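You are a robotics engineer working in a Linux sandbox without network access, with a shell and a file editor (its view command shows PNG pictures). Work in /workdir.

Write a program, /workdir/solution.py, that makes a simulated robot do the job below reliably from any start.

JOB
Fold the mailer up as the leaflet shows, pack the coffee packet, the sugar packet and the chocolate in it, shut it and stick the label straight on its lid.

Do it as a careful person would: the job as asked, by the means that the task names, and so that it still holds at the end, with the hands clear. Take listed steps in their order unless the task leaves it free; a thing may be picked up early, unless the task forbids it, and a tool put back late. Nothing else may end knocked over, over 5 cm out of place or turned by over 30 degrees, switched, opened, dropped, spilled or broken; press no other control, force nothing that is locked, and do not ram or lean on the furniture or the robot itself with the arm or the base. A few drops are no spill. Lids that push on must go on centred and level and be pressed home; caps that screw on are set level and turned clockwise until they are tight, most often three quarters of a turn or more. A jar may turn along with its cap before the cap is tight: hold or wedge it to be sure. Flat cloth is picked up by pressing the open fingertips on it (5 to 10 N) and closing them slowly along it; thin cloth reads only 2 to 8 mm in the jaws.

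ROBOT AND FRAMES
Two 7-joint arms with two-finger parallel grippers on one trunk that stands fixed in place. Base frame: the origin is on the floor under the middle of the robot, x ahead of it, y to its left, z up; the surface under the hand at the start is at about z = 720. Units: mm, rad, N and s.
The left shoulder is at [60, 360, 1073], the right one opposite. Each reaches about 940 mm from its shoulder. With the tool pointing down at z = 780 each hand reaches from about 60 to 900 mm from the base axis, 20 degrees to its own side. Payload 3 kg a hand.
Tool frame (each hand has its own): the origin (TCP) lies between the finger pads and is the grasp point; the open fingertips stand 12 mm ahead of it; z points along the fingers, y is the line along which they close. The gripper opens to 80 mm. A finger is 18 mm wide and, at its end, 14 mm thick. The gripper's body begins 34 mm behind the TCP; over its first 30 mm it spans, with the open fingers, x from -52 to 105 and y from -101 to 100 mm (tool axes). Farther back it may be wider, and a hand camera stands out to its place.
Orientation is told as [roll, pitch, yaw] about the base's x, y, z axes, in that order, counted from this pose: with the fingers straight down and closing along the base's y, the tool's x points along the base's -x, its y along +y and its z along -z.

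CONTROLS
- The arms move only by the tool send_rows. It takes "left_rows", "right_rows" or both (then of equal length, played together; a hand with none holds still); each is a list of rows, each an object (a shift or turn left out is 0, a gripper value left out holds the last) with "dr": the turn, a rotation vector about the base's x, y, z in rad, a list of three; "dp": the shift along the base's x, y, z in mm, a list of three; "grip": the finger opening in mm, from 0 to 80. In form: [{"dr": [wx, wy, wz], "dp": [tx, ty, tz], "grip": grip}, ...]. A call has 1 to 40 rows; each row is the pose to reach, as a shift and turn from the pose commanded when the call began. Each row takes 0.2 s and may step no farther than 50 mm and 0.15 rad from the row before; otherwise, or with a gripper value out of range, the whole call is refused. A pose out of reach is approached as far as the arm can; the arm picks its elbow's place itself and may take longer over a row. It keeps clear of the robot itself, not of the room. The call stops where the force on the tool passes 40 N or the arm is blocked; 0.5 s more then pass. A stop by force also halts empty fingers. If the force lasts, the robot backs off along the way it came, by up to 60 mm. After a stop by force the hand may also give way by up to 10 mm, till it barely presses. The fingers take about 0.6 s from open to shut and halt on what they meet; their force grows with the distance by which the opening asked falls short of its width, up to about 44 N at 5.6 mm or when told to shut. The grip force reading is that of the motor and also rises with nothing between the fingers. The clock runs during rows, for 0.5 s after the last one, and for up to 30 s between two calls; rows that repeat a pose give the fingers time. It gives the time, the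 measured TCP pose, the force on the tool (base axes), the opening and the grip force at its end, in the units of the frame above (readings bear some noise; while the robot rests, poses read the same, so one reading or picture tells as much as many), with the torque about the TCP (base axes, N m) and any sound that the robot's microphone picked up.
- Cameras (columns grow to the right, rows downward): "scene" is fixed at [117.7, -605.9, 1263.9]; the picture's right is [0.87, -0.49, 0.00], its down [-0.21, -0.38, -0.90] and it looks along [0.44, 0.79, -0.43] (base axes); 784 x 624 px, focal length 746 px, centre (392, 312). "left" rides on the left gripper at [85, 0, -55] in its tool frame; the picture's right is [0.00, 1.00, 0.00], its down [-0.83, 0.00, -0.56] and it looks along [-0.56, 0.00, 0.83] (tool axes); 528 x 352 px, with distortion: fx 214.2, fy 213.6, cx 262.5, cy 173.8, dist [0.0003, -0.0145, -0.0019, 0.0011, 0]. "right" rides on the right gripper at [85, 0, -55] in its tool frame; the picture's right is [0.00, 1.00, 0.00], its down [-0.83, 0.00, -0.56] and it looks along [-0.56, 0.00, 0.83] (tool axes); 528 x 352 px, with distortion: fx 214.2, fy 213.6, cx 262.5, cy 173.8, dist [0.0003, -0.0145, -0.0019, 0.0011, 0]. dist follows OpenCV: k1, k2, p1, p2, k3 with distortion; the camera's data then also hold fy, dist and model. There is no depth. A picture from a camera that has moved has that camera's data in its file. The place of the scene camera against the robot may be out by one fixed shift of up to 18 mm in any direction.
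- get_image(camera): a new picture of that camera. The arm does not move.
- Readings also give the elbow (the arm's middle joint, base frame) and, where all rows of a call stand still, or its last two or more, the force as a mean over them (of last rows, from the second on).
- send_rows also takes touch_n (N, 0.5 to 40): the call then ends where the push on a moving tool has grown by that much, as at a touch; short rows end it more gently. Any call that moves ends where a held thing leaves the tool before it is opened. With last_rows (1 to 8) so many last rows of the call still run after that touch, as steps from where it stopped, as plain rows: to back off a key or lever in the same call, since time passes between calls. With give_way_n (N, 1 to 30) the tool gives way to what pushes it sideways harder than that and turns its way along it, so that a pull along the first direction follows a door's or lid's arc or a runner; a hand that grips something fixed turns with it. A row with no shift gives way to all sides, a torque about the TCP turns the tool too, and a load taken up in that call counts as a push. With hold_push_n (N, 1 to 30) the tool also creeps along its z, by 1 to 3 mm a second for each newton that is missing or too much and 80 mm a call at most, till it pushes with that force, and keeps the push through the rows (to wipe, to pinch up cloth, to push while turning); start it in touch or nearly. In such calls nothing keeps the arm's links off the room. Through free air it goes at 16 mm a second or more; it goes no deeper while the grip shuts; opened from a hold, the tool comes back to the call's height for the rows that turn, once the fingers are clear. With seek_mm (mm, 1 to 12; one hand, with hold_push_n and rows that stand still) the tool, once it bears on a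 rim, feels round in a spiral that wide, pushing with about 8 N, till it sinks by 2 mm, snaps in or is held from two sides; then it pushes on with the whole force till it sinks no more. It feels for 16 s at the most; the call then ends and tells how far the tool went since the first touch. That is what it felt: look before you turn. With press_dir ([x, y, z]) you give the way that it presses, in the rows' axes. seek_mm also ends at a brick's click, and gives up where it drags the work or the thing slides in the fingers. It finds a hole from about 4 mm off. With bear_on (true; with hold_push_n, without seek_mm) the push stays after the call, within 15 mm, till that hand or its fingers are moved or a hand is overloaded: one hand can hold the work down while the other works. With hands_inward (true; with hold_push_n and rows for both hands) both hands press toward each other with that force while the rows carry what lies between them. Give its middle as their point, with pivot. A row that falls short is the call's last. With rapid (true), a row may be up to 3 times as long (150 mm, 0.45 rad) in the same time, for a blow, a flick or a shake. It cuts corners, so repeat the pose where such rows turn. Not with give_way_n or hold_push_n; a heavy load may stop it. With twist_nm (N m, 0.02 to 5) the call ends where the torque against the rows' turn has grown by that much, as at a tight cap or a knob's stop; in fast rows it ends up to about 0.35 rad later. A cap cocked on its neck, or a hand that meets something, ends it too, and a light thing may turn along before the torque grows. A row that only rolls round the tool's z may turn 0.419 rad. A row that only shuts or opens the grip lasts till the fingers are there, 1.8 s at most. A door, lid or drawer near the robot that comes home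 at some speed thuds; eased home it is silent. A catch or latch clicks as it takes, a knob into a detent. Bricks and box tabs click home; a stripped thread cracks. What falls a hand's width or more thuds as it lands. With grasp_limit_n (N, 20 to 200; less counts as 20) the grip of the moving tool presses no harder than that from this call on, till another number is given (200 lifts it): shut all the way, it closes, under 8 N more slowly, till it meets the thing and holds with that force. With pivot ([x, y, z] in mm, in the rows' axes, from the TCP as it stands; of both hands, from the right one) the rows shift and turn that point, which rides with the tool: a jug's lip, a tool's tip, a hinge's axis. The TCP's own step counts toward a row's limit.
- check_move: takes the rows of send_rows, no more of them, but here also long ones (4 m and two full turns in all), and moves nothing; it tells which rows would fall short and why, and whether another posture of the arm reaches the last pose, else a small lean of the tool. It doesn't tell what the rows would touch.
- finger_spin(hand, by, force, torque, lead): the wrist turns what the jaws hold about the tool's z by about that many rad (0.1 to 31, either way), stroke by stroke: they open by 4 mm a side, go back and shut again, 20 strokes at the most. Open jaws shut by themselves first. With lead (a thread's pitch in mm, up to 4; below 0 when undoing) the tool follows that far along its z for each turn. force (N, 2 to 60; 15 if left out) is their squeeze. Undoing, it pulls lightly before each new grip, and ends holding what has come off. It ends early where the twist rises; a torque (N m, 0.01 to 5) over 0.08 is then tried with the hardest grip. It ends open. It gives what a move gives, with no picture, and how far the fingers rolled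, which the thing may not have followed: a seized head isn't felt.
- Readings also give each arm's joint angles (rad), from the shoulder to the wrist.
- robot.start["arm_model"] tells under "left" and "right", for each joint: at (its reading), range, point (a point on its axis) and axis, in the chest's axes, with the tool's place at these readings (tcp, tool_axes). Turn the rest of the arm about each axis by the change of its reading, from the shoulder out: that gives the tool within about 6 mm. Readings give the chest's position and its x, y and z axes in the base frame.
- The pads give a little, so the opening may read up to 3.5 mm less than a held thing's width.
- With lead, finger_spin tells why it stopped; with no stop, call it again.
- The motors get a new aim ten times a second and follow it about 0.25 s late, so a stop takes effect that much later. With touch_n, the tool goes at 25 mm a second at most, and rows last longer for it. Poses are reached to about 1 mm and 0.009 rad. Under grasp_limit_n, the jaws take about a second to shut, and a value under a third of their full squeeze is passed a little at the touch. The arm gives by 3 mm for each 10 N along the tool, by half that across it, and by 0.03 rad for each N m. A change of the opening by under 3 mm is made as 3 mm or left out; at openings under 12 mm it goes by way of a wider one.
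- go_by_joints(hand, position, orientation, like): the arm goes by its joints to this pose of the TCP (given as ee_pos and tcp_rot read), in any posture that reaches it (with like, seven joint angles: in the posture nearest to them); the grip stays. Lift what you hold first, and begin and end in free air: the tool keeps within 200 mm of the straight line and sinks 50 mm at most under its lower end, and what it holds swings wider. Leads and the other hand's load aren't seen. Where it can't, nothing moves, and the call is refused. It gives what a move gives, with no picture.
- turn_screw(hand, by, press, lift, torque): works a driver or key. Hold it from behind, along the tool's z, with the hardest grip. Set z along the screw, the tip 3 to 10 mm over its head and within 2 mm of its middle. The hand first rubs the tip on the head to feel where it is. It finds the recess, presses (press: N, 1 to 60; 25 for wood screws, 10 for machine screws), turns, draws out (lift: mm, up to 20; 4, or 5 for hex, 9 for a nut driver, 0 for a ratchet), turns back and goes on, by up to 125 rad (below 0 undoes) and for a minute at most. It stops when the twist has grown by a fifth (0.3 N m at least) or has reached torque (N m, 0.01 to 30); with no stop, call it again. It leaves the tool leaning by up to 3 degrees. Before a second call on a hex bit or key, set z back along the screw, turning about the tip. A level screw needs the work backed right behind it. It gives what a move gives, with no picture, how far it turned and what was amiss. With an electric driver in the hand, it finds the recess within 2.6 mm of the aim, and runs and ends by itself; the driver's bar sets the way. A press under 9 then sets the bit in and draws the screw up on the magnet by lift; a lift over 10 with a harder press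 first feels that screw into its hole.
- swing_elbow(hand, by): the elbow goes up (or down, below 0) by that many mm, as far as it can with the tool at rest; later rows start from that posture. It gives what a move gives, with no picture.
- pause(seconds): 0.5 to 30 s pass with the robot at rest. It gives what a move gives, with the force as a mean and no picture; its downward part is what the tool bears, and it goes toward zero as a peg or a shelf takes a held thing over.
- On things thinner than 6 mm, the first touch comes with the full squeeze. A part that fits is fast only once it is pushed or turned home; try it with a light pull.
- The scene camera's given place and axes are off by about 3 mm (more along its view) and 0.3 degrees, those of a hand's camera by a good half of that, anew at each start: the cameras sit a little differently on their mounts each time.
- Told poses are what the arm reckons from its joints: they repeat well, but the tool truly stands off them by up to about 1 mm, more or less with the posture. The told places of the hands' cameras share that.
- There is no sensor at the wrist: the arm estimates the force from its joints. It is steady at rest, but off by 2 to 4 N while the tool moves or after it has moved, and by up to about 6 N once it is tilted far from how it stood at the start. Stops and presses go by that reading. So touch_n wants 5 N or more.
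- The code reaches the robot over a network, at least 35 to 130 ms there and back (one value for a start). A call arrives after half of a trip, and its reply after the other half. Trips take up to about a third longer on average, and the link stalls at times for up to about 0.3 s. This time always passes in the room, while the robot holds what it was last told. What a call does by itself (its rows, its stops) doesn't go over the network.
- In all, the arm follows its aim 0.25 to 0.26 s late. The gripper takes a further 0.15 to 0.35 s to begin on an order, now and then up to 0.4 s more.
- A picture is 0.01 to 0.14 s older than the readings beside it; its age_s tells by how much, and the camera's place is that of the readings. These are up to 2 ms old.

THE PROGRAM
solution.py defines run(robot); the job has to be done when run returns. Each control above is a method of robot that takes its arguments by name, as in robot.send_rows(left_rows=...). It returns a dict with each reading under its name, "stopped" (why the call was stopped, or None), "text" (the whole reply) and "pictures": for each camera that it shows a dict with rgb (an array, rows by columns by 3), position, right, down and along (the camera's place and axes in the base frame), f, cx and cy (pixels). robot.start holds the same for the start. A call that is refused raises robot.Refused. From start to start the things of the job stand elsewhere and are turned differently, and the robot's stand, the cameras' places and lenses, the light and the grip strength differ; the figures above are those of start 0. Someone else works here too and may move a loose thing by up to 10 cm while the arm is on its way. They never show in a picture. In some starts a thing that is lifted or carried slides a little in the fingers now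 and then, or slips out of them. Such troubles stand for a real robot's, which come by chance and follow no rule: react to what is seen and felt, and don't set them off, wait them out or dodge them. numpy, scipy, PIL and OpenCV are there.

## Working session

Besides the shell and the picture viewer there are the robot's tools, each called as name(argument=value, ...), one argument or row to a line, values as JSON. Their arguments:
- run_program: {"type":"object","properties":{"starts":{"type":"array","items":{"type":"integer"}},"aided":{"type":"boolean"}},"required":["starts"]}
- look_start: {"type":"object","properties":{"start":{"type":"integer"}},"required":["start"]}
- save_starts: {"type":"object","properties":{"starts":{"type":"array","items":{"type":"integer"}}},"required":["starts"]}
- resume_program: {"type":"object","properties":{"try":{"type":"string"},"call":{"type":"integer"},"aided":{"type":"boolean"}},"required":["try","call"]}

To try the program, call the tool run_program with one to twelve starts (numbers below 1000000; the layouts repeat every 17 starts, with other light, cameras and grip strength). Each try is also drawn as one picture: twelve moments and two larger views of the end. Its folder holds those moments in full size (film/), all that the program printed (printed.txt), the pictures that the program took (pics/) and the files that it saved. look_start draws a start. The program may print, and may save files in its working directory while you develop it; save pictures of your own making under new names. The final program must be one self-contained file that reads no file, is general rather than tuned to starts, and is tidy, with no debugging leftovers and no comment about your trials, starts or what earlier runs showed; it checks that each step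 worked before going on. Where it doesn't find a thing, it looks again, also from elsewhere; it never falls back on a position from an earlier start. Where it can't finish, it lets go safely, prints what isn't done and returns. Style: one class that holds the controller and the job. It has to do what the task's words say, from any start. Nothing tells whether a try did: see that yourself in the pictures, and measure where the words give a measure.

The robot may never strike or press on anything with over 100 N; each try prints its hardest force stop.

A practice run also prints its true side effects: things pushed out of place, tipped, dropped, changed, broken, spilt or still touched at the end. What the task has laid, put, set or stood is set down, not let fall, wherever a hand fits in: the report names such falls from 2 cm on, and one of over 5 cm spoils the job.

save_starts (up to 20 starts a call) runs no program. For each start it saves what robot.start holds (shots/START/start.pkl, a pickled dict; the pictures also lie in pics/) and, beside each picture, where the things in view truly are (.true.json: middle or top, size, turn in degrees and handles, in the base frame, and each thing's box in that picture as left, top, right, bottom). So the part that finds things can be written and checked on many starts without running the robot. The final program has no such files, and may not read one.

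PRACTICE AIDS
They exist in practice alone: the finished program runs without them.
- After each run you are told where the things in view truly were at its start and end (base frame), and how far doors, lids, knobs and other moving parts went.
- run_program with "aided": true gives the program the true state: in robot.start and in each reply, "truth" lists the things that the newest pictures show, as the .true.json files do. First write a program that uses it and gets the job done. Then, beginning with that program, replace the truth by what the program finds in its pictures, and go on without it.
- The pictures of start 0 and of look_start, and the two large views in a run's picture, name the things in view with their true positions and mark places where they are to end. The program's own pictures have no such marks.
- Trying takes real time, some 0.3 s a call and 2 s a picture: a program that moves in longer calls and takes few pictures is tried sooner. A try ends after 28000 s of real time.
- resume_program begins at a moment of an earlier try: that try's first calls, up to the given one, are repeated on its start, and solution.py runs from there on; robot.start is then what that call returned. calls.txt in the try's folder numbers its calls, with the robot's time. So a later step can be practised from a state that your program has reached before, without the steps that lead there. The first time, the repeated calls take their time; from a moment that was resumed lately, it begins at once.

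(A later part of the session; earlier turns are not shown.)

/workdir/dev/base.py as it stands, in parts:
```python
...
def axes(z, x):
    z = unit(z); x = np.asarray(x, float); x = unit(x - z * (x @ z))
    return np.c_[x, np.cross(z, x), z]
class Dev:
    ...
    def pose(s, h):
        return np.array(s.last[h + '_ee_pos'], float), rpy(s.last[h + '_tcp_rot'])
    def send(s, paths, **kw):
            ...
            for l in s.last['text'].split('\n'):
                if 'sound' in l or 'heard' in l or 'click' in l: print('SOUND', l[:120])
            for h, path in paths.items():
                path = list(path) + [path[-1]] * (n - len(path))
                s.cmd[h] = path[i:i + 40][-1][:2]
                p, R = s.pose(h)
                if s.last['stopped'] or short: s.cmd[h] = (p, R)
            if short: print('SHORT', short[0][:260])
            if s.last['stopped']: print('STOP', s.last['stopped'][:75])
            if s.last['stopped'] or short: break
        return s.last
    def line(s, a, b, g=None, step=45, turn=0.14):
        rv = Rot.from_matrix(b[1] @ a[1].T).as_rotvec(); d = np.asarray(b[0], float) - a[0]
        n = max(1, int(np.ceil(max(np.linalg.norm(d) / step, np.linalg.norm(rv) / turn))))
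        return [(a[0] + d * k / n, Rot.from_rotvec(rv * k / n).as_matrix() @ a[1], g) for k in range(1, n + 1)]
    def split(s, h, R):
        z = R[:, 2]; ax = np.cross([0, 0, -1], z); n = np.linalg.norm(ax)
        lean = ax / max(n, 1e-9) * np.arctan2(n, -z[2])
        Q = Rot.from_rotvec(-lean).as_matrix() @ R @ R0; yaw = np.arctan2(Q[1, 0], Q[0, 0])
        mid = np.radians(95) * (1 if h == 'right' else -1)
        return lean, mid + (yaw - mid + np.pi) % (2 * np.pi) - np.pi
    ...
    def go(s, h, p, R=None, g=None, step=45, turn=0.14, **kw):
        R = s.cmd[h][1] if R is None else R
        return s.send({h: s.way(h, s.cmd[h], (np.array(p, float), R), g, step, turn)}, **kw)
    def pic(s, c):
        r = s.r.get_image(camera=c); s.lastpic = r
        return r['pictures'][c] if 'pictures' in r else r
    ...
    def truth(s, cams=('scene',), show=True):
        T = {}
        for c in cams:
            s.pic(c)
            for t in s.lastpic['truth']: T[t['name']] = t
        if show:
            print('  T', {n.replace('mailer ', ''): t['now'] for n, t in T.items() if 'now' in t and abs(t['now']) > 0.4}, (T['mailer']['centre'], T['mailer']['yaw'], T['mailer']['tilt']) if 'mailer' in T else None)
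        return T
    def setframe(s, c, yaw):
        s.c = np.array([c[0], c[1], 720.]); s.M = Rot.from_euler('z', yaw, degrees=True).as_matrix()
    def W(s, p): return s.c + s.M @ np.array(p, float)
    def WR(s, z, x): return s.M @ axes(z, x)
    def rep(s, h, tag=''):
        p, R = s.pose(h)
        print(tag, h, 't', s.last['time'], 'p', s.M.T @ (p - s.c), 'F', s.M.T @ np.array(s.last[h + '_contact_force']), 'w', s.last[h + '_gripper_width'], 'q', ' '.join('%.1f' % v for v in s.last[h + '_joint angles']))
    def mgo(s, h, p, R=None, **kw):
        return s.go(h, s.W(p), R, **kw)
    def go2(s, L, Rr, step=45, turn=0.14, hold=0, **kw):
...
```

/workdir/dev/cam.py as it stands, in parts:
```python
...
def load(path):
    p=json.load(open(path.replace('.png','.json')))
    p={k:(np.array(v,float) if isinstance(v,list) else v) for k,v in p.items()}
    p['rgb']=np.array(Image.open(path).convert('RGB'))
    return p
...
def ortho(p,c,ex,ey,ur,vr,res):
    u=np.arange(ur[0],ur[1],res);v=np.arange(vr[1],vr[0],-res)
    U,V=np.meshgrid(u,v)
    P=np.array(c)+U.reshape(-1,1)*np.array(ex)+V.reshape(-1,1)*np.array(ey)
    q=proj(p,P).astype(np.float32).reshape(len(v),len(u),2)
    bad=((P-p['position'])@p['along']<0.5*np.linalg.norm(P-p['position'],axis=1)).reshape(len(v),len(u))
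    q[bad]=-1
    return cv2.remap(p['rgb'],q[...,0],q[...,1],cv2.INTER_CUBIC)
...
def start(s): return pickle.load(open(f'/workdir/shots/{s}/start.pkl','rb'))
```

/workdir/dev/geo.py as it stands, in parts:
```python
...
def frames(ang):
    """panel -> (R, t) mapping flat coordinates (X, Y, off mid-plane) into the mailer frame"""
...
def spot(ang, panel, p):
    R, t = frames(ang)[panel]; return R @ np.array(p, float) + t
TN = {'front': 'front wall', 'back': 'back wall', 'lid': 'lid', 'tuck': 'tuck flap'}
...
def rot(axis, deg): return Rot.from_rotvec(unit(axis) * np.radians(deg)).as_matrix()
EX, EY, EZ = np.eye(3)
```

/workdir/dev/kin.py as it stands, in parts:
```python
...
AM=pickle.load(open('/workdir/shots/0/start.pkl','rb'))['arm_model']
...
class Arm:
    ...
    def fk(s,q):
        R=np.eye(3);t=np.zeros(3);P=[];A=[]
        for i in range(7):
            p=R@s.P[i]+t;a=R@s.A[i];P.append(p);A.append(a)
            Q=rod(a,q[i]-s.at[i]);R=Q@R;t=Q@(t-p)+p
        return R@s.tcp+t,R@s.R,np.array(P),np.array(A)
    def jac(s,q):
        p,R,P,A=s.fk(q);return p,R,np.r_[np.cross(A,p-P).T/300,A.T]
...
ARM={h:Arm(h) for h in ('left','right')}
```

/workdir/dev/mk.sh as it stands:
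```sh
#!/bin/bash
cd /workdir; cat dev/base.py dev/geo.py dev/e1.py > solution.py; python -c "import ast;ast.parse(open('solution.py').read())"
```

View /workdir/view/a.png

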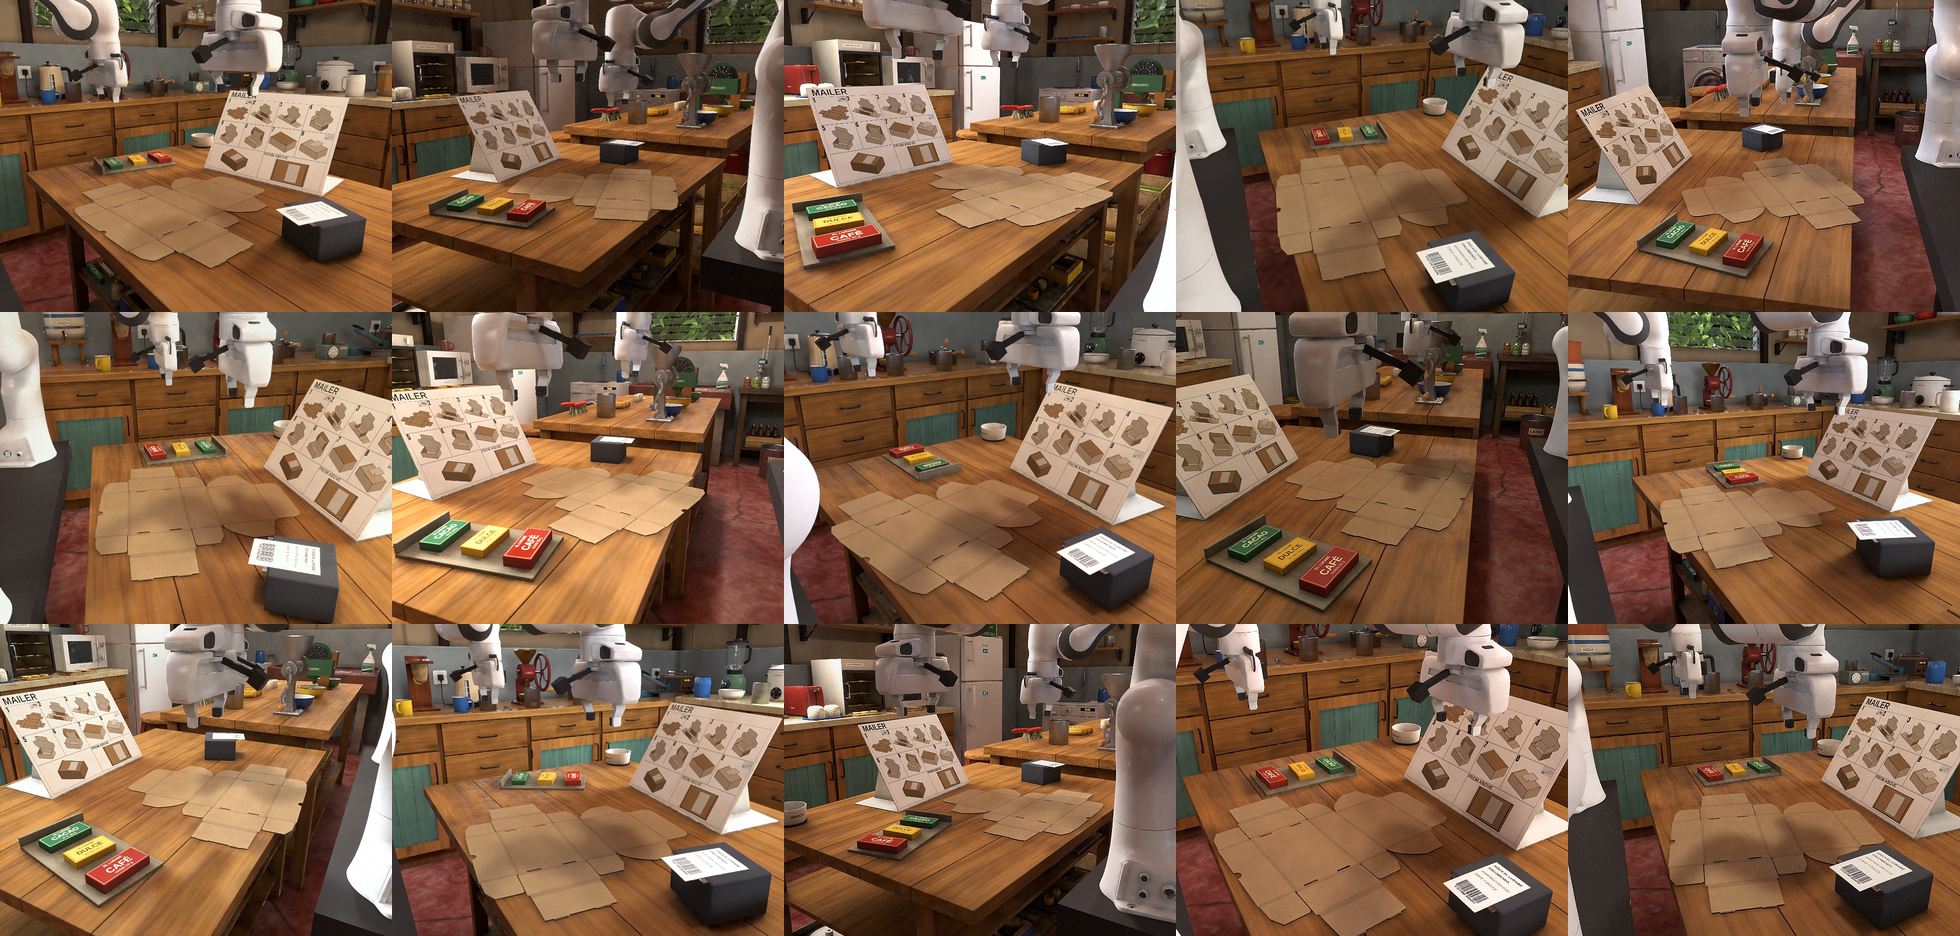

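```bash
cd /workdir/dev; cat > t1.py <<'E'
import pickle, numpy as np
from kin import *
L=pickle.load(open('log1.pkl','rb'))
print(type(L),len(L),L[0])
np.set_printoptions(suppress=True,precision=2,linewidth=200)
for e in L[:40]: print(e)
E
python t1.py | cut -c1-220 | head -30
```

```text
<class 'list'> 36 ('right', array([ 450, -100,  900]), array([[-1.,  0.,  0.],
       [ 0.,  1.,  0.],
       [ 0.,  0., -1.]]), [0.435, 0.059, 0.152, 2.505, -0.012, 0.574, 0.599], [449.7, -99.9, 900.2], [0.004, -0.001, -0.002])
('right', array([ 450, -100,  900]), array([[-1.,  0.,  0.],
       [ 0.,  1.,  0.],
       [ 0.,  0., -1.]]), [0.435, 0.059, 0.152, 2.505, -0.012, 0.574, 0.599], [449.7, -99.9, 900.2], [0.004, -0.001, -0.002])
('right', array([ 450, -100,  900]), array([[-0., -1.,  0.],
       [-1.,  0.,  0.],
       [ 0.,  0., -1.]]), [0.363, 0.063, 0.222, 2.503, -0.024, 0.576, -0.969], [450.1, -100.3, 900.1], [-0.002, -0.002, 1.574])
('right', array([ 450, -100,  900]), array([[ 1.  , -0.04,  0.  ],
       [-0.04, -1.  ,  0.  ],
       [ 0.  ,  0.  , -1.  ]]), [0.29, 0.065, 0.293, 2.503, -0.035, 0.578, -2.489], [450.0, -100.0, 899.9], [0.0, 0.0, 3.103])
('right', array([ 450, -100,  900]), array([[ 0.49,  0.87,  0.  ],
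       [ 0.87, -0.49,  0.  ],
       [ 0.  ,  0.  , -1.  ]]), [0.236, 0.065, 0.347, 2.503, -0.038, 0.576, -3.583], [449.8, -99.9, 899.8], [0.0, 0.002, -2.084])
('right', array([ 450, -100,  900]), array([[ 1.  , -0.04,  0.  ],
       [-0.04, -1.  ,  0.  ],
       [ 0.  ,  0.  , -1.  ]]), [0.281, 0.065, 0.304, 2.503, -0.037, 0.578, -2.48], [449.4, -100.2, 899.4], [0.0, 0.0, 3.095])
('right', array([ 450, -100,  900]), array([[-0., -1.,  0.],
       [-1.,  0.,  0.],
       [ 0.,  0., -1.]]), [0.339, 0.063, 0.246, 2.503, -0.024, 0.578, -0.96], [449.5, -100.2, 899.7], [0.002, -0.002, 1.566])
('right', array([ 330, -100,  900]), array([[-0., -1.,  0.],
       [-1.,  0.,  0.],
       [ 0.,  0., -1.]]), [0.452, -0.195, 0.34, 2.805, 0.129, 0.522, -0.894], [330.2, -100.5, 900.0], [-0.004, -0.002, 1.569])
('right', array([ 330, -100,  900]), array([[ 1.  , -0.04,  0.  ],
       [-0.04, -1.  ,  0.  ],
       [ 0.  ,  0.  , -1.  ]]), [0.644, -0.185, 0.133, 2.801, 0.051, 0.524, -2.375], [330.2, -100.0, 900.4], [-0.002, 0.0, 3.105])
('right', array([ 330, -100,  900]), array([[ 0.49,  0.87,  0.  ],
       [ 0.87, -0.49,  0.  ],
       [ 0.  ,  0.  , -1.  ]]), [0.775, -0.182, -0.009, 2.801, 0.0, 0.52, -3.438], [330.0, -99.8, 900.0], [-0.002, 0.002, -2.08])
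```

```bash
cd /workdir/dev; cat > t1.py <<'E'
import pickle, numpy as np
from kin import *
exec(open('base.py').read()); exec(open('geo.py').read())
np.set_printoptions(suppress=True,precision=2,linewidth=200)
class Rb: start=pickle.load(open('/workdir/shots/7/start.pkl','rb'))
d=Dev(Rb); d.setframe([485,-36],-91)
def pad(th,b,inw,dz=0,deep=1.5,g=80):
        ang={'back':th,'lid':min(0.6*th,14),'wingL':min(0.7*th,14)}
        c=spot(ang,'wingL',[-159,223,0])+[inw,0,dz]
        Q=frames(ang)['lid'][0]; B=np.radians(b)
        R=Q@axes([np.sin(B),0,-np.cos(B)],[0,-1,0]); n=Q@np.array([np.cos(B),0,np.sin(B)])
        return d.W(c+n*g/2-(12.2-deep)*R[:,2]),d.M@R,g
def follow(h,q,path,Wt=np.ones(7)):
    a=ARM[h]
    for p,R,_ in path:
        for k in range(20):
            pp,RR,J=a.jac(q);e=np.r_[(p-pp)/300,Rot.from_matrix(R@RR.T).as_rotvec()]
            Jw=J*Wt; dq=Wt*(Jw.T@np.linalg.solve(Jw@Jw.T+1e-4*np.eye(6),e)); q=np.clip(q+dq*min(1,.1/np.abs(dq).max()),a.rng[:,0],a.rng[:,1])
            if np.abs(dq).max()<1e-3:break
    return q
for h,tg in (('right',[(d.W([10,0,120]),d.WR([0,np.sin(.35),-np.cos(.35)],[0,-1,0])),(d.W([10,0,18]),d.WR([0,np.sin(.35),-np.cos(.35)],[0,-1,0]))]),
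    ('left',[(d.W([-230,223,200]),d.WR([0,0,-1],[0,-1,0])),pad(0,3,-6),pad(6,24,8),pad(18,73,12),pad(18,75,12,0,25),pad(45,80,6,0,25,70),pad(70,80,6,0,25,70),pad(90,80,6,0,25,70),pad(100,80,6,0,25,70),pad(50,80,6,0,25,70)])):
    q=np.array(Rb.start[h+'_joint angles']);cur=d.cmd[h];print(q)
    for t in tg:
        q=follow(h,q,d.line(cur,t[:2],None,15,.05));cur=t[:2];print(h,q)
print(ARM['left'].rng.T)
E
python t1.py
```

```text
[ 0.37 -0.05  0.07  2.34  0.01  0.85  0.44]
right [ 0.7   0.32 -0.11  2.39 -0.88  0.21  1.46]
right [ 0.9   0.65 -0.35  2.24 -1.16  0.01  1.82]
[ 0.09 -0.06  0.02  2.44  0.    0.77  0.11]
left [ 0.19  0.54  0.07  1.7  -0.05  0.9   0.27]
left [ 0.31  0.97  0.09  1.49 -0.05  0.67  0.38]
left [-0.02  0.89  0.44  1.76  0.14  0.29  0.05]
left [-0.89  1.54  1.2   1.95  0.08  0.37 -0.83]
left [-0.85  1.59  1.21  1.9   0.08  0.38 -0.85]
left [-1.08  1.73  1.25  2.18 -0.08  0.3  -1.31]
left [-1.22  1.73  1.21  2.41  0.1   0.19 -1.95]
left [-1.3   1.73  1.15  2.52  0.33  0.2  -2.59]
left [-1.33  1.73  1.11  2.54  0.42  0.24 -2.89]
left [-0.99  1.41  1.23  2.18  0.76  0.39 -2.  ]
[[-2.86 -1.73 -2.86  0.1  -2.86 -0.58 -3.65]
 [ 2.86  1.73  2.86  3.04  2.86  3.12  2.08]]
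```

```bash
cd /workdir/dev; cat > t1.py <<'E'
from cam import *
ims=[]
for s in (0,4,7,15):
    row=[]
    for c in ('left','right'):
        p=load(f'/workdir/shots/{s}/pics/000_{c}.png')
        o=ortho(p,[0,0,720],[0,-1,0],[1,0,0],(-600,600),(100,1000),2.0).copy()
        for x in range(200,1000,100): o[(1000-x)//2,:12]=255
        row.append(o)
    ims.append(np.vstack(row))
Image.fromarray(np.hstack(ims)).resize((2000,750)).save('/workdir/view/a.png')
E
python t1.py
```

```text
(no output)
```

View /workdir/view/a.png

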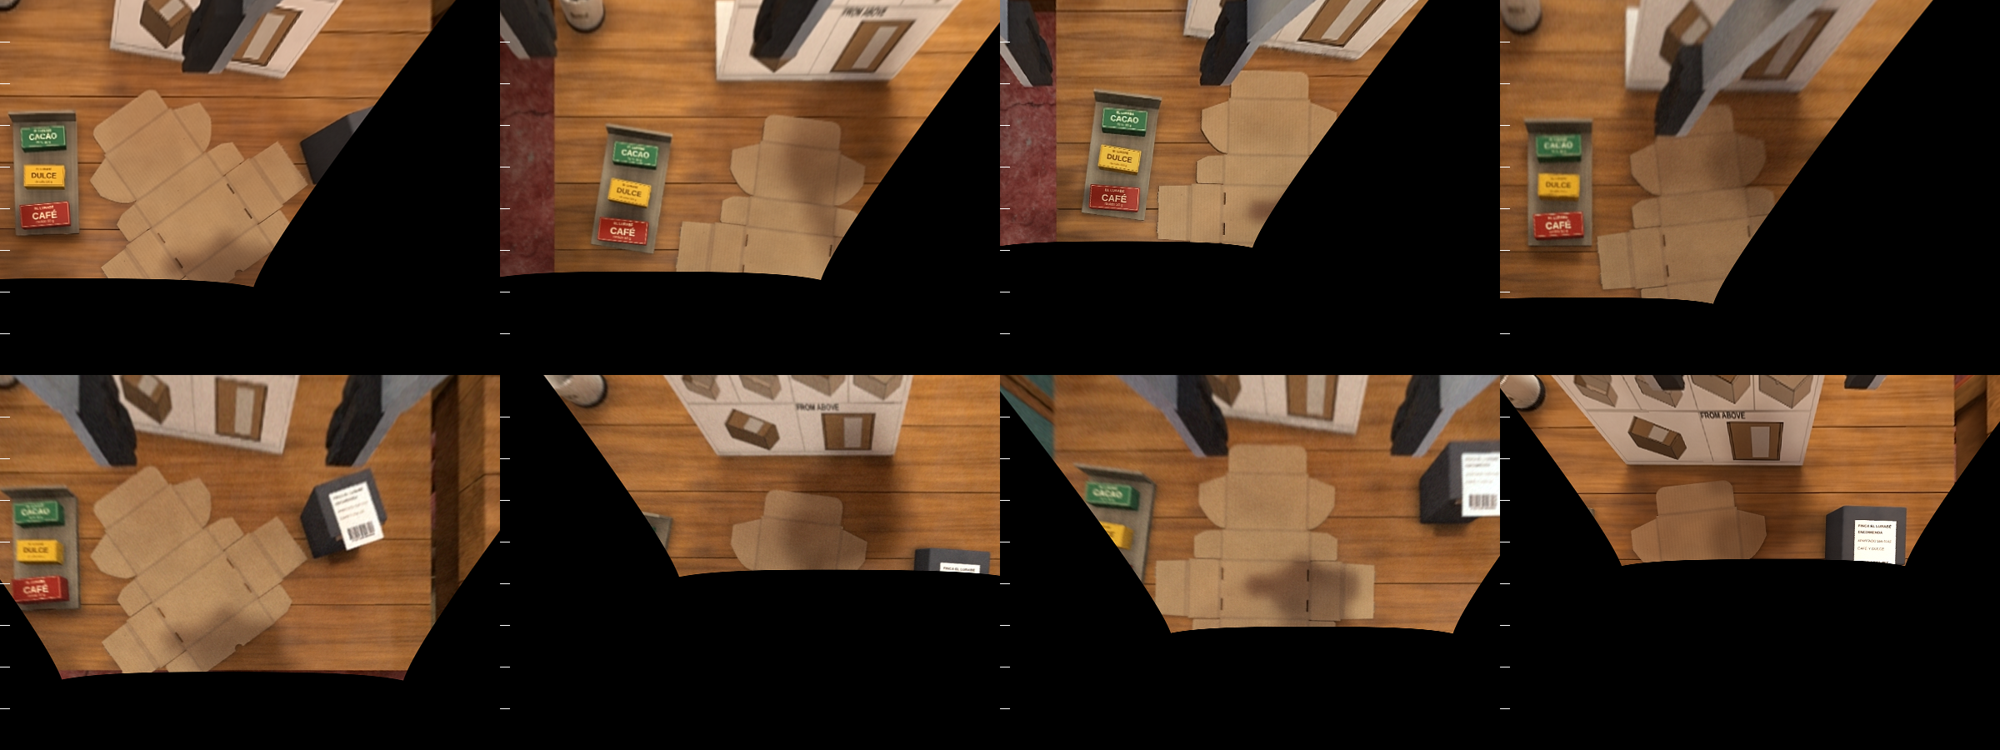

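```bash
cd /workdir; cat >> dev/geo.py <<'E'
def proj(p, P):
    P = np.atleast_2d(P) - p['position']; z = P @ p['along']; x = P @ p['right'] / z; y = P @ p['down'] / z
    if 'dist' in p:
        k1, k2, p1, p2, k3 = p['dist']; r2 = x * x + y * y; g = 1 + k1 * r2 + k2 * r2 * r2 + k3 * r2 ** 3
        x, y = x * g + 2 * p1 * x * y + p2 * (r2 + 2 * x * x), y * g + p1 * (r2 + 2 * y * y) + 2 * p2 * x * y
    return np.c_[p['f'] * x + p['cx'], p.get('fy', p['f']) * y + p['cy']]
def table_edge(p, ys):
    xs = np.arange(150, 460, 1.0); X, Y = np.meshgrid(xs, ys)
    uv = proj(p, np.c_[X.ravel(), Y.ravel(), np.full(X.size, 720.)]).astype(np.float32).reshape(*X.shape, 2)
    im = cv2.remap(p['rgb'], uv[..., 0], uv[..., 1], cv2.INTER_LINEAR).astype(float) + 3
    f = np.median(np.log(im[..., 1] / im[..., 2]), 0); g = np.convolve(f, [1] * 8 + [-1] * 8, 'valid')
    return xs[np.argmax(g) + 8] - 0.5
def locate(d, cams=('left', 'right')):
    T = d.truth(cams, False); A = []; B = []
    for k, (x, y) in {'front': (0, -105.25), 'back': (0, 105.5), 'outerL': (-144.7, 0), 'outerR': (144.7, 0)}.items():
        t = T.get('mailer ' + TN[k])
        if t: A.append({'front': (0, -69), 'back': (0, 69), 'outerL': (-108.3, 0), 'outerR': (108.3, 0)}[k]); B.append(t['pivot'][:2])
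    A.append((0, 0)); B.append(T['mailer']['centre'][:2]); A = np.array(A); B = np.array(B)
    a = A - A.mean(0); b = B - B.mean(0); yaw = np.arctan2((a[:, 0] * b[:, 1] - a[:, 1] * b[:, 0]).sum(), (a * b).sum())
    if len(A) < 3: yaw = np.radians(T['mailer']['yaw'])
    d.yaw = np.degrees(yaw); d.setframe(B.mean(0) - rot(EZ, d.yaw)[:2, :2] @ A.mean(0), d.yaw)
    d.ang = {**getattr(d, 'ang', {}), **{k: T['mailer ' + n]['now'] for k, n in TN.items() if 'mailer ' + n in T}}
    print('  at', d.c[:2], '%.1f' % d.yaw, 'z', T['mailer']['centre'][2], 'tilt', T['mailer']['tilt'], {k: v for k, v in d.ang.items() if abs(v) > 1.5 and 'mailer ' + TN[k] in T})
    return T
def drag(d, goal, gyaw):
    for it in range(5):
        e = np.array([goal[0], goal[1], 720]) - d.c; ey = gyaw - d.yaw
        if np.linalg.norm(e) < 4 and abs(ey) < 1.2: return
        pts = {'left': np.array([-140, 30, 0.]), 'right': np.array([140, 30, 0.])}
        RL, RR = d.WR([0, 0, -1], [-1, 0, 0]), d.WR([0, 0, -1], [1, 0, 0])
        d.go2((pts['left'] + [0, 0, 80], RL, 0), (pts['right'] + [0, 0, 80], RR, 0))
        d.go2((pts['left'] + [0, 0, 17],), (pts['right'] + [0, 0, 17],))
        d.send({h: [(*d.cmd[h], None)] * 4 for h in pts}, hold_push_n=14, press_dir=[0, 0, -1])
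        mv = {h: (np.array([goal[0], goal[1], 720]) + rot(EZ, gyaw) @ pts[h] - d.W(pts[h])) * 1.45 for h in pts}
        k = min(1, 70 / max(np.linalg.norm(v) for v in mv.values())); n = int(max(np.linalg.norm(v) for v in mv.values()) * k / 6) + 1
        for h in pts: d.cmd[h] = d.pose(h)
        d.send({h: [(d.cmd[h][0] + mv[h] * k * i / n, d.cmd[h][1], None) for i in range(1, n + 1)] for h in pts}, hold_push_n=14, press_dir=[0, 0, -1])
        for h in pts: d.cmd[h] = d.pose(h)
        d.go2((pts['left'] + [0, 0, 130],), (pts['right'] + [0, 0, 130],))
        locate(d)
E
cat > dev/e1.py <<'E'
def run(robot):
    d = Dev(robot)
    locate(d,('scene',))
    d.go('left',[480,d.c[1]+200,950],axes([0,0,-1],[0,1,0])); d.go('right',[400,d.c[1]-200,950],axes([0,0,-1],[0,-1,0]))
    edge=table_edge(d.pic('right'),np.arange(-270,-200,5.)+d.c[1]); print('edge',edge)
    drag(d,(edge+141.5-36,d.c[1]),-90)
    d.mgo('left',[-260,200,220],d.WR([0.6,0,-.8],[0,-1,0]))
    RH=d.WR([0,0,-1],[0,-1,0])
    d.mgo('right',[0,-130,130],RH,g=80); d.mgo('right',[0,-130,20]); d.rep('right')
    for z in (10,6,2,-2):
        d.mgo('right',[0,-130,z],step=2); d.rep('right'); T=d.truth(('left',)); print(T.get('mailer left lid wing',{}).get('centre'))
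E
dev/mk.sh
```

```text
(no output)
```

run_program(
  starts=[4],
  aided=true,
)

```text
start 4: the program ran to its end; ended at 34 s after 29 calls; force stops 1, the hardest at 154 N; side effects: parcel is still touched; parcel front is still touched; picture: runs/023_start4/film.png
truly, at the start (base frame, mm): mailer middle [374.0, -87.0, 721.0], turned -97.0 degrees; coffee packet middle [441.0, 300.0, 738.0], turned -96.0 degrees; mailer inside top [377.0, -87.0, 723.0], turned -97.0 degrees; sugar packet middle [528.0, 286.0, 737.0], turned -101.0 degrees; chocolate middle [615.0, 272.0, 736.0], turned -97.0 degrees; label middle [495.0, -445.0, 795.0], turned -94.0 degrees; order board middle [535.0, 285.0, 735.0], turned -99.0 degrees; mailer right lid wing middle [567.0, -236.0, 721.0], turned to 0.0 degrees (shut 90.0, open 0.0); mailer left inner wall middle [401.0, 136.0, 721.0], turned to 0.0 degrees (shut 90.0, open 0.0); mailer tuck flap middle [681.0, -124.0, 721.0], turned to -0.0 degrees (shut 90.0, open 0.0); mailer left wall top middle [396.0, 97.0, 721.0], turned to 0.0 degrees (shut 90.0, open 0.0); mailer lid middle [581.0, -112.0, 721.0], turned to 0.0 degrees (shut 90.0, open 0.0); mailer leaflet middle [902.0, -129.0, 853.0], turned -90.0 degrees; mailer left outer wall middle [391.0, 57.0, 721.0], turned to 0.0 degrees (shut 90.0, open 0.0); mailer left back ear middle [494.0, 36.0, 721.0], turned to 0.0 degrees (shut 90.0, open 0.0); mailer right back ear middle [460.0, -235.0, 721.0], turned to 0.0 degrees (shut 90.0, open 0.0)
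truly, at the end (base frame, mm): mailer middle [306.0, -87.0, 803.0], turned -90.0 degrees; coffee packet middle [441.0, 300.0, 738.0], turned -96.0 degrees; mailer inside top [308.0, -87.0, 807.0], turned -90.0 degrees; sugar packet middle [528.0, 286.0, 737.0], turned -101.0 degrees; chocolate middle [615.0, 272.0, 736.0], turned -97.0 degrees; label middle [495.0, -445.0, 795.0], turned -94.0 degrees; mailer front wall middle [239.0, -87.0, 722.0], turned to -5.9 degrees (shut 90.0, open 0.0); mailer right front ear middle [239.0, -223.0, 722.0], turned to 1.2 degrees (shut 90.0, open 0.0); mailer left front ear middle [240.0, 50.0, 723.0], turned to 0.1 degrees (shut 90.0, open 0.0); mailer left lid wing middle [448.0, 36.0, 959.0], turned to 0.1 degrees (shut 90.0, open 0.0); mailer right outer wall middle [306.0, -232.0, 802.0], turned to 0.0 degrees (shut 90.0, open 0.0); mailer left outer wall middle [307.0, 58.0, 803.0], turned to 0.0 degrees (shut 90.0, open 0.0); mailer left back ear middle [376.0, 49.0, 881.0], turned to 0.2 degrees (shut 90.0, open 0.0); mailer right wall top middle [306.0, -272.0, 802.0], turned to 0.7 degrees (shut 90.0, open 0.0); mailer back wall middle [377.0, -88.0, 881.0], turned to -1.1 degrees (shut 90.0, open 0.0); order board middle [535.0, 285.0, 735.0], turned -99.0 degrees
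truly, parts that move: mailer right lid wing turns from 90 (shut) to 0 (open) degrees: 0 at the start, 0 to 0 on the way, -0 at the end; mailer left inner wall turns from 90 (shut) to 0 (open) degrees: 0 at the start, 0 to 0 on the way, 0 at the end; mailer tuck flap turns from 90 (shut) to 0 (open) degrees: -0 at the start, -0 to -0 on the way, -0 at the end; mailer left wall top turns from 90 (shut) to 0 (open) degrees: 0 at the start, 0 to 0.9 on the way, 0.9 at the end; mailer lid turns from 90 (shut) to 0 (open) degrees: 0 at the start, 0 to 0 on the way, 0 at the end; mailer left outer wall turns from 90 (shut) to 0 (open) degrees: 0 at the start, 0 to 0 on the way, 0 at the end; mailer left back ear turns from 90 (shut) to 0 (open) degrees: 0 at the start, 0 to 0.2 on the way, 0.2 at the end; mailer right back ear turns from 90 (shut) to 0 (open) degrees: 0 at the start, 0 to 1 on the way, 1 at the end
  at [373.9 -86.7] -97.0 z 721.0 tilt 0 {}
edge 241.5
  at [341.  -85.3] -88.9 z 722.0 tilt 0 {}
STOP stopped in row 2 (left hand): the force on the tool passed its limit at 154
  at [350.3 -87. ] -90.3 z 722.0 tilt 0 {}
 right t 29.0 p [   0.4 -129.8   15.3] F [ 0.5 -0.5  0.8] w 79.6 q 0.9 0.4 -0.1 2.7 -1.3 -0.1 2.1
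 right t 30.6 p [   1.1 -131.1    6.5] F [-1.4 -1.1  8.5] w 79.6 q 1.1 0.5 -0.3 2.7 -1.3 -0.1 2.1
  T {'front wall': -5.4, 'right front ear': 1.2, 'right wall top': 0.7, 'left wall top': 0.9, 'back wall': -1.6} ([330.0, -87.0, 780.0], -90.0, 31)
[513.0, 37.0, 885.0]
 right t 31.8 p [   0.6 -131.     1.8] F [ 0.6 -5.   2.7] w 79.6 q 1.1 0.5 -0.3 2.7 -1.2 -0.2 2.1
  T {'front wall': -4.9, 'right front ear': 1.2, 'right wall top': 0.7, 'left wall top': 0.9, 'back wall': -1.6} ([310.0, -87.0, 799.0], -90.0, 46)
[460.0, 36.0, 948.0]
 right t 32.9 p [   1.  -131.8   -0.8] F [ 0.9 -8.1  5.5] w 79.6 q 1.2 0.5 -0.4 2.7 -1.2 -0.2 2.1
  T {'front wall': -4.1, 'right front ear': 1.2, 'right wall top': 0.7, 'left wall top': 0.9, 'back wall': -1.1} ([305.0, -87.0, 804.0], -90.0, 50)
[444.0, 36.0, 963.0]
 right t 34.0 p [   0.5 -133.6   -3.3] F [ -0.8 -13.5  11.2] w 79.6 q 1.2 0.5 -0.4 2.7 -1.1 -0.2 2.0
  T {'front wall': -5.9, 'right front ear': 1.2, 'right wall top': 0.7, 'left wall top': 0.9, 'back wall': -1.1} ([306.0, -87.0, 803.0], -90.0, 48)
[448.0, 36.0, 959.0]
```

```bash
cd /workdir/dev; cat > t2.py <<'E'
from kin import *
np.set_printoptions(suppress=True,precision=2,linewidth=200)
p,R,P,A=ARM['left'].fk(np.array([0.1,1.0,0.3,1.5,-0.3,0.7,-2.6]));print(p,R)
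print(AM['left']['range'],AM['right']['range'])
import pickle
L=pickle.load(open('log1.pkl','rb'))
for e in L:
    if e[0]=='left': print(e[1],e[3],e[5])
E
python t2.py; cat ../runs/023_start4/calls.txt | tr '\n' ';'
```

```text
[709.78 112.05 726.59] [[ 1.    0.04 -0.03]
 [ 0.04 -1.   -0.05]
 [-0.03  0.05 -1.  ]]
[[-2.86234, 2.86234], [-1.72788, 1.72788], [-2.86234, 2.86234], [0.10472, 3.03687], [-2.86234, 2.86234], [-0.57596, 3.12414], [-3.64774, 2.07694]] [[-2.86234, 2.86234], [-1.72788, 1.72788], [-2.86234, 2.86234], [0.10472, 3.03687], [-2.86234, 2.86234], [-0.57596, 3.12414], [-3.64774, 2.07694]]
1 0.1 s get_image;2 3.1 s send_rows;3 6.1 s send_rows;4 6.2 s get_image;5 7.7 s send_rows;6 8.7 s send_rows;7 10.1 s send_rows;8 12.9 s send_rows;9 14.1 s send_rows;10 14.2 s get_image;11 14.3 s get_image;12 15.4 s send_rows;13 16.6 s send_rows;14 18.0 s send_rows;15 19.2 s send_rows;16 20.4 s send_rows;17 20.5 s get_image;18 20.6 s get_image;19 23.8 s send_rows;20 26.8 s send_rows;21 29.0 s send_rows;22 30.6 s send_rows;23 30.7 s get_image;24 31.8 s send_rows;25 31.9 s get_image;26 32.9 s send_rows;27 33.0 s get_image;28 34.0 s send_rows;29 34.1 s get_image;
```

```bash
cd /workdir; python - <<'E'
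s=open('dev/base.py').read()
s=s.replace("mid = np.radians(95) * (1 if h == 'right' else -1)","mid = np.radians(90 if h == 'right' else 10)")
s=s.replace("""if s.last['stopped']: print('STOP', s.last['stopped'][:75])""","""if s.last['stopped'] and 'as much as' not in s.last['stopped']: print('STOP', s.last['stopped'][:85])""")
open('dev/base.py','w').write(s)
s=open('dev/geo.py').read()
s=s.replace("""        d.go2((pts['left'] + [0, 0, 17],), (pts['right'] + [0, 0, 17],))""","""        d.go2((pts['left'] + [0, 0, 28],), (pts['right'] + [0, 0, 28],))
        d.go2((pts['left'] + [0, 0, 16.5],), (pts['right'] + [0, 0, 16.5],), step=3)""")
open('dev/geo.py','w').write(s)
E
cat > dev/e1.py <<'E'
def run(robot):
    d = Dev(robot)
    locate(d,('scene',))
    d.go('left',[480,d.c[1]+200,950],axes([0,0,-1],[0,1,0])); d.go('right',[400,d.c[1]-200,950],axes([0,0,-1],[0,-1,0]))
    edge=table_edge(d.pic('right'),np.arange(-270,-200,5.)+d.c[1]); print('edge',edge)
    drag(d,(edge+141.5-50,d.c[1]),-90)
    Ye=edge-d.c[0]
    def under(th,p,X=-128,off=0):
        ang={'back':th,'lid':min(0.55*th,15),'wingL':min(0.45*th,12)}
        c=spot(ang,'wingL',[X,220,-1.5-off]); Q=frames(ang)['lid'][0]; P=np.radians(p)
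        R=Q@axes([np.cos(P),0,-np.sin(P)],[0,0,1])
        return d.W(c-R@[9,0,12]),d.M@R,0
    d.mgo('left',[-260,200,200],d.WR([0.8,0,-.6],[0,-1,0]))
    p,R,_=under(14,25); d.go('left',p+d.M@[-70,0,90],R,0); d.rep('left')
    RH=d.WR([0,0,-1],[0,-1,0])
    d.mgo('right',[0,-138,130],RH,g=80); d.mgo('right',[0,-138,26]); d.mgo('right',[0,-138,15-0.55*(129+Ye)],step=3); d.rep('right')
    T=d.truth(('left','scene')); print(T.get('mailer left lid wing',{}).get('centre'))
    d.go('left',p+d.M@[-60,0,20]); d.go('left',p,step=15); d.rep('left')
    d.mgo('right',[0,-138,30],step=3); d.mgo('right',[0,-138,80]); d.truth(('left',))
    RH=d.WR([0,np.sin(.42),-np.cos(.42)],[0,-1,0])
    d.mgo('right',[5,-10,60],RH); d.mgo('right',[5,-10,24],step=6); d.mgo('right',[5,-10,8],step=2,touch_n=10)
    d.send({'right':[(*d.cmd['right'],None)]*5},hold_push_n=20,bear_on=True,press_dir=[0,0,-1]); d.rep('right'); d.truth(('left',))
    th0=14
    for a1 in (45,70,90,105,115):
        d.send({'left':[under(th,np.interp(th,[14,45],[25,10])) for th in np.linspace(th0,a1,int((a1-th0)/5)+2)]}); th0=a1
        d.rep('left',a1); d.truth(('left','scene'))
    d.rep('right')
    d.send({'left':[under(th,10) for th in np.linspace(115,50,12)]}); d.truth(('left','scene'))
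    robot.pause(seconds=10); d.truth(('left','scene'))
E
dev/mk.sh
```

```text
(no output)
```

run_program(
  starts=[7],
  aided=true,
)

```text
start 7: the program ran to its end; ended at 71 s after 58 calls; force stops 0; side effects: parcel is still touched; parcel left dust is still touched; picture: runs/024_start7/film.png
truly, at the start (base frame, mm): mailer middle [485.0, -36.0, 721.0], turned -91.0 degrees; coffee packet middle [521.0, 327.0, 738.0], turned -94.0 degrees; mailer inside top [489.0, -36.0, 723.0], turned -91.0 degrees; sugar packet middle [608.0, 315.0, 737.0], turned -99.0 degrees; chocolate middle [695.0, 304.0, 736.0], turned -95.0 degrees; label middle [667.0, -465.0, 795.0], turned -89.0 degrees; order board middle [615.0, 315.0, 735.0], turned -97.0 degrees; mailer right outer wall middle [482.0, -181.0, 721.0], turned to 0.0 degrees (shut 90.0, open 0.0); mailer left inner wall middle [490.0, 188.0, 721.0], turned to 0.0 degrees (shut 90.0, open 0.0); mailer right wall top middle [481.0, -221.0, 721.0], turned to 0.0 degrees (shut 90.0, open 0.0); mailer right back ear middle [587.0, -175.0, 721.0], turned to 0.0 degrees (shut 90.0, open 0.0); mailer left wall top middle [490.0, 149.0, 721.0], turned to 0.0 degrees (shut 90.0, open 0.0); mailer right inner wall middle [480.0, -260.0, 721.0], turned to 0.0 degrees (shut 90.0, open 0.0); mailer right front ear middle [378.0, -170.0, 721.0], turned to -0.0 degrees (shut 90.0, open 0.0); mailer back wall middle [591.0, -38.0, 721.0], turned to -0.0 degrees (shut 90.0, open 0.0); mailer left outer wall middle [489.0, 109.0, 721.0], turned to 0.0 degrees (shut 90.0, open 0.0)
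truly, at the end (base frame, mm): mailer middle [430.0, -43.0, 721.0], turned -93.0 degrees; coffee packet middle [521.0, 327.0, 738.0], turned -94.0 degrees; mailer inside top [434.0, -43.0, 723.0], turned -93.0 degrees; sugar packet middle [608.0, 315.0, 737.0], turned -99.0 degrees; chocolate middle [695.0, 304.0, 736.0], turned -95.0 degrees; label middle [667.0, -465.0, 795.0], turned -89.0 degrees; mailer left lid wing middle [581.0, 72.0, 841.0], turned to 22.9 degrees (shut 90.0, open 0.0); mailer back wall middle [521.0, -48.0, 751.0], turned to 52.6 degrees (shut 90.0, open 0.0); mailer front wall middle [325.0, -37.0, 722.0], turned to 1.2 degrees (shut 90.0, open 0.0); mailer left back ear middle [527.0, 88.0, 750.0], turned to 0.0 degrees (shut 90.0, open 0.0); mailer left outer wall middle [438.0, 102.0, 721.0], turned to -0.0 degrees (shut 90.0, open 0.0); mailer right outer wall middle [422.0, -188.0, 722.0], turned to 0.3 degrees (shut 90.0, open 0.0); mailer lid middle [583.0, -51.0, 834.0], turned to 1.1 degrees (shut 90.0, open 0.0); mailer right back ear middle [513.0, -184.0, 750.0], turned to 0.1 degrees (shut 90.0, open 0.0); mailer left front ear middle [333.0, 99.0, 722.0], turned to 0.0 degrees (shut 90.0, open 0.0); mailer right front ear middle [318.0, -173.0, 723.0], turned to 1.2 degrees (shut 90.0, open 0.0)
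truly, parts that move: mailer right outer wall turns from 90 (shut) to 0 (open) degrees: 0 at the start, 0 to 0.3 on the way, 0.3 at the end; mailer left inner wall turns from 90 (shut) to 0 (open) degrees: 0 at the start, 0 to 0 on the way, 0 at the end; mailer right wall top turns from 90 (shut) to 0 (open) degrees: 0 at the start, 0 to 0.1 on the way, 0.1 at the end; mailer right back ear turns from 90 (shut) to 0 (open) degrees: 0 at the start, 0 to 0.1 on the way, 0.1 at the end; mailer left wall top turns from 90 (shut) to 0 (open) degrees: 0 at the start, 0 to 0.1 on the way, 0.1 at the end; mailer right inner wall turns from 90 (shut) to 0 (open) degrees: 0 at the start, 0 to 0 on the way, 0 at the end; mailer right front ear turns from 90 (shut) to 0 (open) degrees: -0 at the start, -0 to 1.3 on the way, 1.2 at the end; mailer back wall turns from 90 (shut) to 0 (open) degrees: -0 at the start, -1.3 to 110.5 on the way, 52.6 at the end
  at [485.3 -36.1] -91.4 z 721.0 tilt 0 {}
edge 340.5
  at [425.3 -36.3] -89.7 z 722.0 tilt 0 {}
  at [434.  -35.3] -90.0 z 722.0 tilt 0 {}
 left t 28.2 p [-212.3  213.5  132.5] F [-0.4  1.4  0.1] w 0.0 q -0.2 0.6 0.3 2.0 1.4 1.0 0.2
 right t 35.1 p [   0.4 -137.5   -9.4] F [0.6 0.3 2.4] w 79.7 q 0.9 0.5 0.0 2.6 -0.1 -0.0 1.0
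  T {'front wall': -5.1} ([415.0, -35.0, 769.0], -90.0, 31)
[597.0, 89.0, 874.0]
 left t 37.7 p [-142.5  213.8   41.6] F [-2.8  1.4  1.7] w 0.0 q -0.1 0.9 0.4 1.9 1.5 0.8 0.1
  T {'left lid wing': 2.0, 'front wall': -1.4, 'right front ear': 1.3} ([429.0, -42.0, 738.0], -92.0, 9)
 right t 47.9 p [ 5.6 -8.9 17.6] F [ 5.7 -0.5 19.4] w 79.4 q 1.5 0.7 -0.7 2.5 -0.4 -0.2 1.4
  T {'left lid wing': 13.8, 'front wall': 1.2, 'back wall': 11.3, 'lid': 5.7, 'right front ear': 1.2} ([430.0, -43.0, 721.0], -93.0, 0)
45 left t 50.1 p [-141.1  161.3  115.3] F [-0.5  2.6  0.6] w 0.0 q -0.3 0.8 0.4 2.1 1.6 1.1 -0.7
  T {'left lid wing': 26.4, 'back wall': 41.3, 'front wall': 1.2, 'lid': 10.2, 'right front ear': 1.2} ([430.0, -43.0, 721.0], -93.0, 0)
70 left t 52.2 p [-141.4  103.   142.9] F [-2.6  3.2  1.4] w 0.0 q -0.4 0.6 0.5 2.3 1.7 1.2 -1.3
  T {'left lid wing': 33.8, 'back wall': 65.3, 'front wall': 1.2, 'lid': 9.5, 'right front ear': 1.2} ([430.0, -43.0, 721.0], -93.0, 0)
90 left t 54.1 p [-141.2   51.6  145.3] F [-2.5  2.3  1.8] w 0.0 q -0.4 0.6 0.5 2.4 1.7 1.3 -1.7
  T {'left lid wing': 39.7, 'back wall': 85.3, 'front wall': 1.2, 'lid': 7.3, 'right front ear': 1.2} ([430.0, -43.0, 721.0], -93.0, 0)
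105 left t 55.8 p [-141.3   13.5  135.4] F [-2.9  3.8  3.1] w 0.0 q -0.4 0.6 0.5 2.5 1.7 1.4 -2.1
  T {'left lid wing': 43.7, 'back wall': 100.4, 'front wall': 1.2, 'lid': 6.1, 'right front ear': 1.2} ([430.0, -43.0, 721.0], -93.0, 0)
115 left t 57.3 p [-141.4   -9.7  123.2] F [-2.8  3.4  1.4] w 0.0 q -0.4 0.7 0.5 2.5 1.7 1.4 -2.3
  T {'left lid wing': 45.5, 'back wall': 110.5, 'front wall': 1.2, 'lid': 5.8} ([430.0, -43.0, 721.0], -93.0, 0)
 right t 57.3 p [ 5.6 -8.9 17.6] F [ 5.8 -0.6 19.8] w 79.4 q 1.5 0.7 -0.7 2.5 -0.4 -0.2 1.4
  T {'left lid wing': 22.9, 'back wall': 52.5, 'front wall': 1.2, 'lid': 1.1, 'right front ear': 1.2} ([430.0, -43.0, 721.0], -93.0, 0)
  T {'left lid wing': 22.9, 'back wall': 52.6, 'front wall': 1.2, 'lid': 1.1, 'right front ear': 1.2} ([430.0, -43.0, 721.0], -93.0, 0)
```

View /workdir/runs/024_start7/film.png

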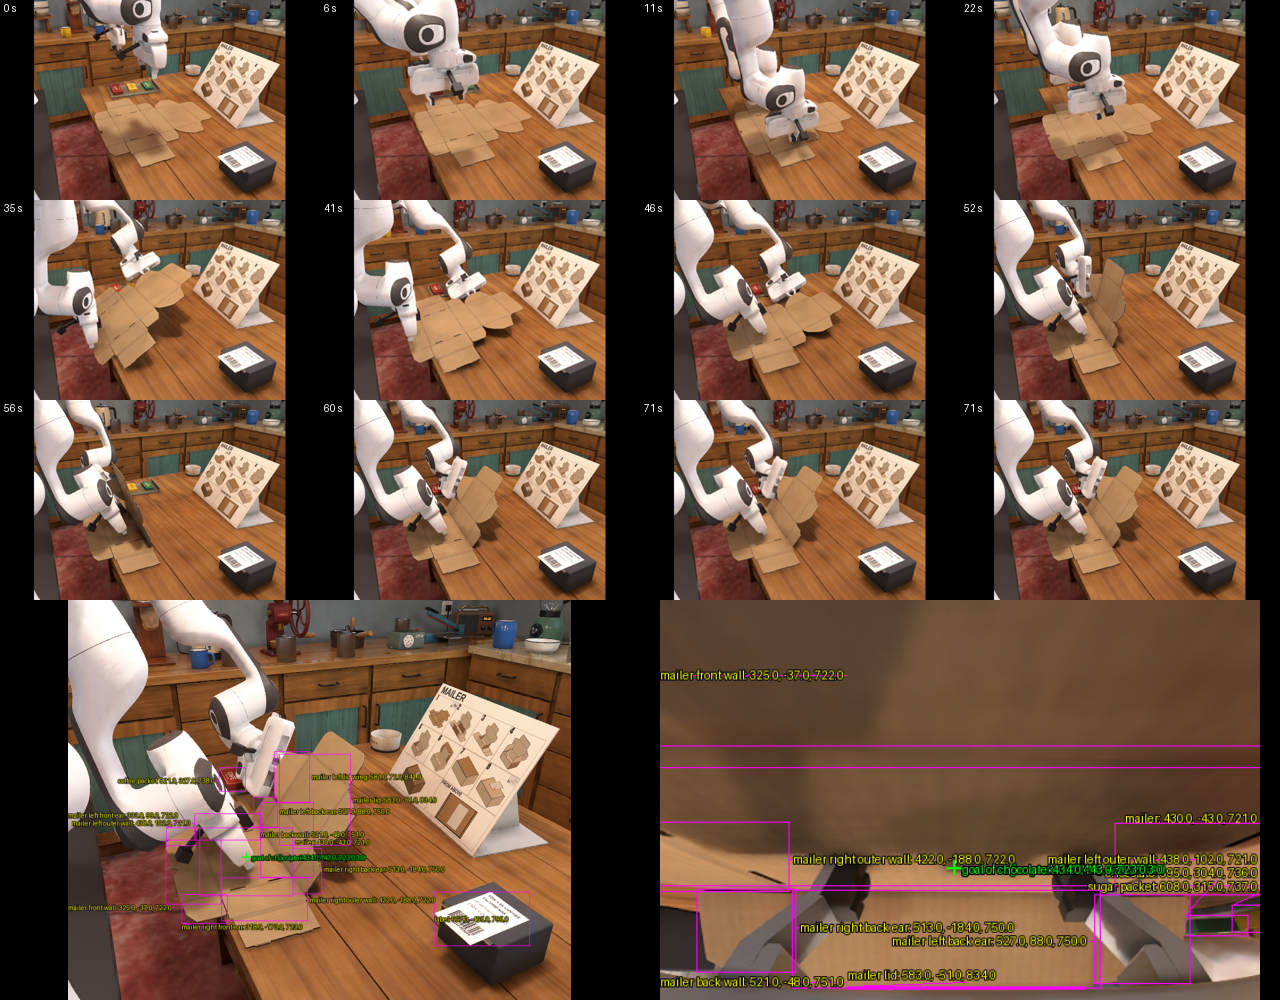

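```bash
cd /workdir; tail -26 runs/024_start7/calls.txt | tr '\n' ';'
```

```text
33 43.3 s send_rows;34 45.0 s send_rows;35 46.3 s send_rows;36 47.9 s send_rows;37 47.9 s get_image;38 50.1 s send_rows;39 50.2 s get_image;40 50.2 s get_image;41 52.2 s send_rows;42 52.2 s get_image;43 52.3 s get_image;44 54.1 s send_rows;45 54.1 s get_image;46 54.2 s get_image;47 55.8 s send_rows;48 55.8 s get_image;49 55.9 s get_image;50 57.3 s send_rows;51 57.3 s get_image;52 57.4 s get_image;53 60.3 s send_rows;54 60.4 s get_image;55 60.5 s get_image;56 71.0 s pause;57 71.1 s get_image;58 71.1 s get_image;
```

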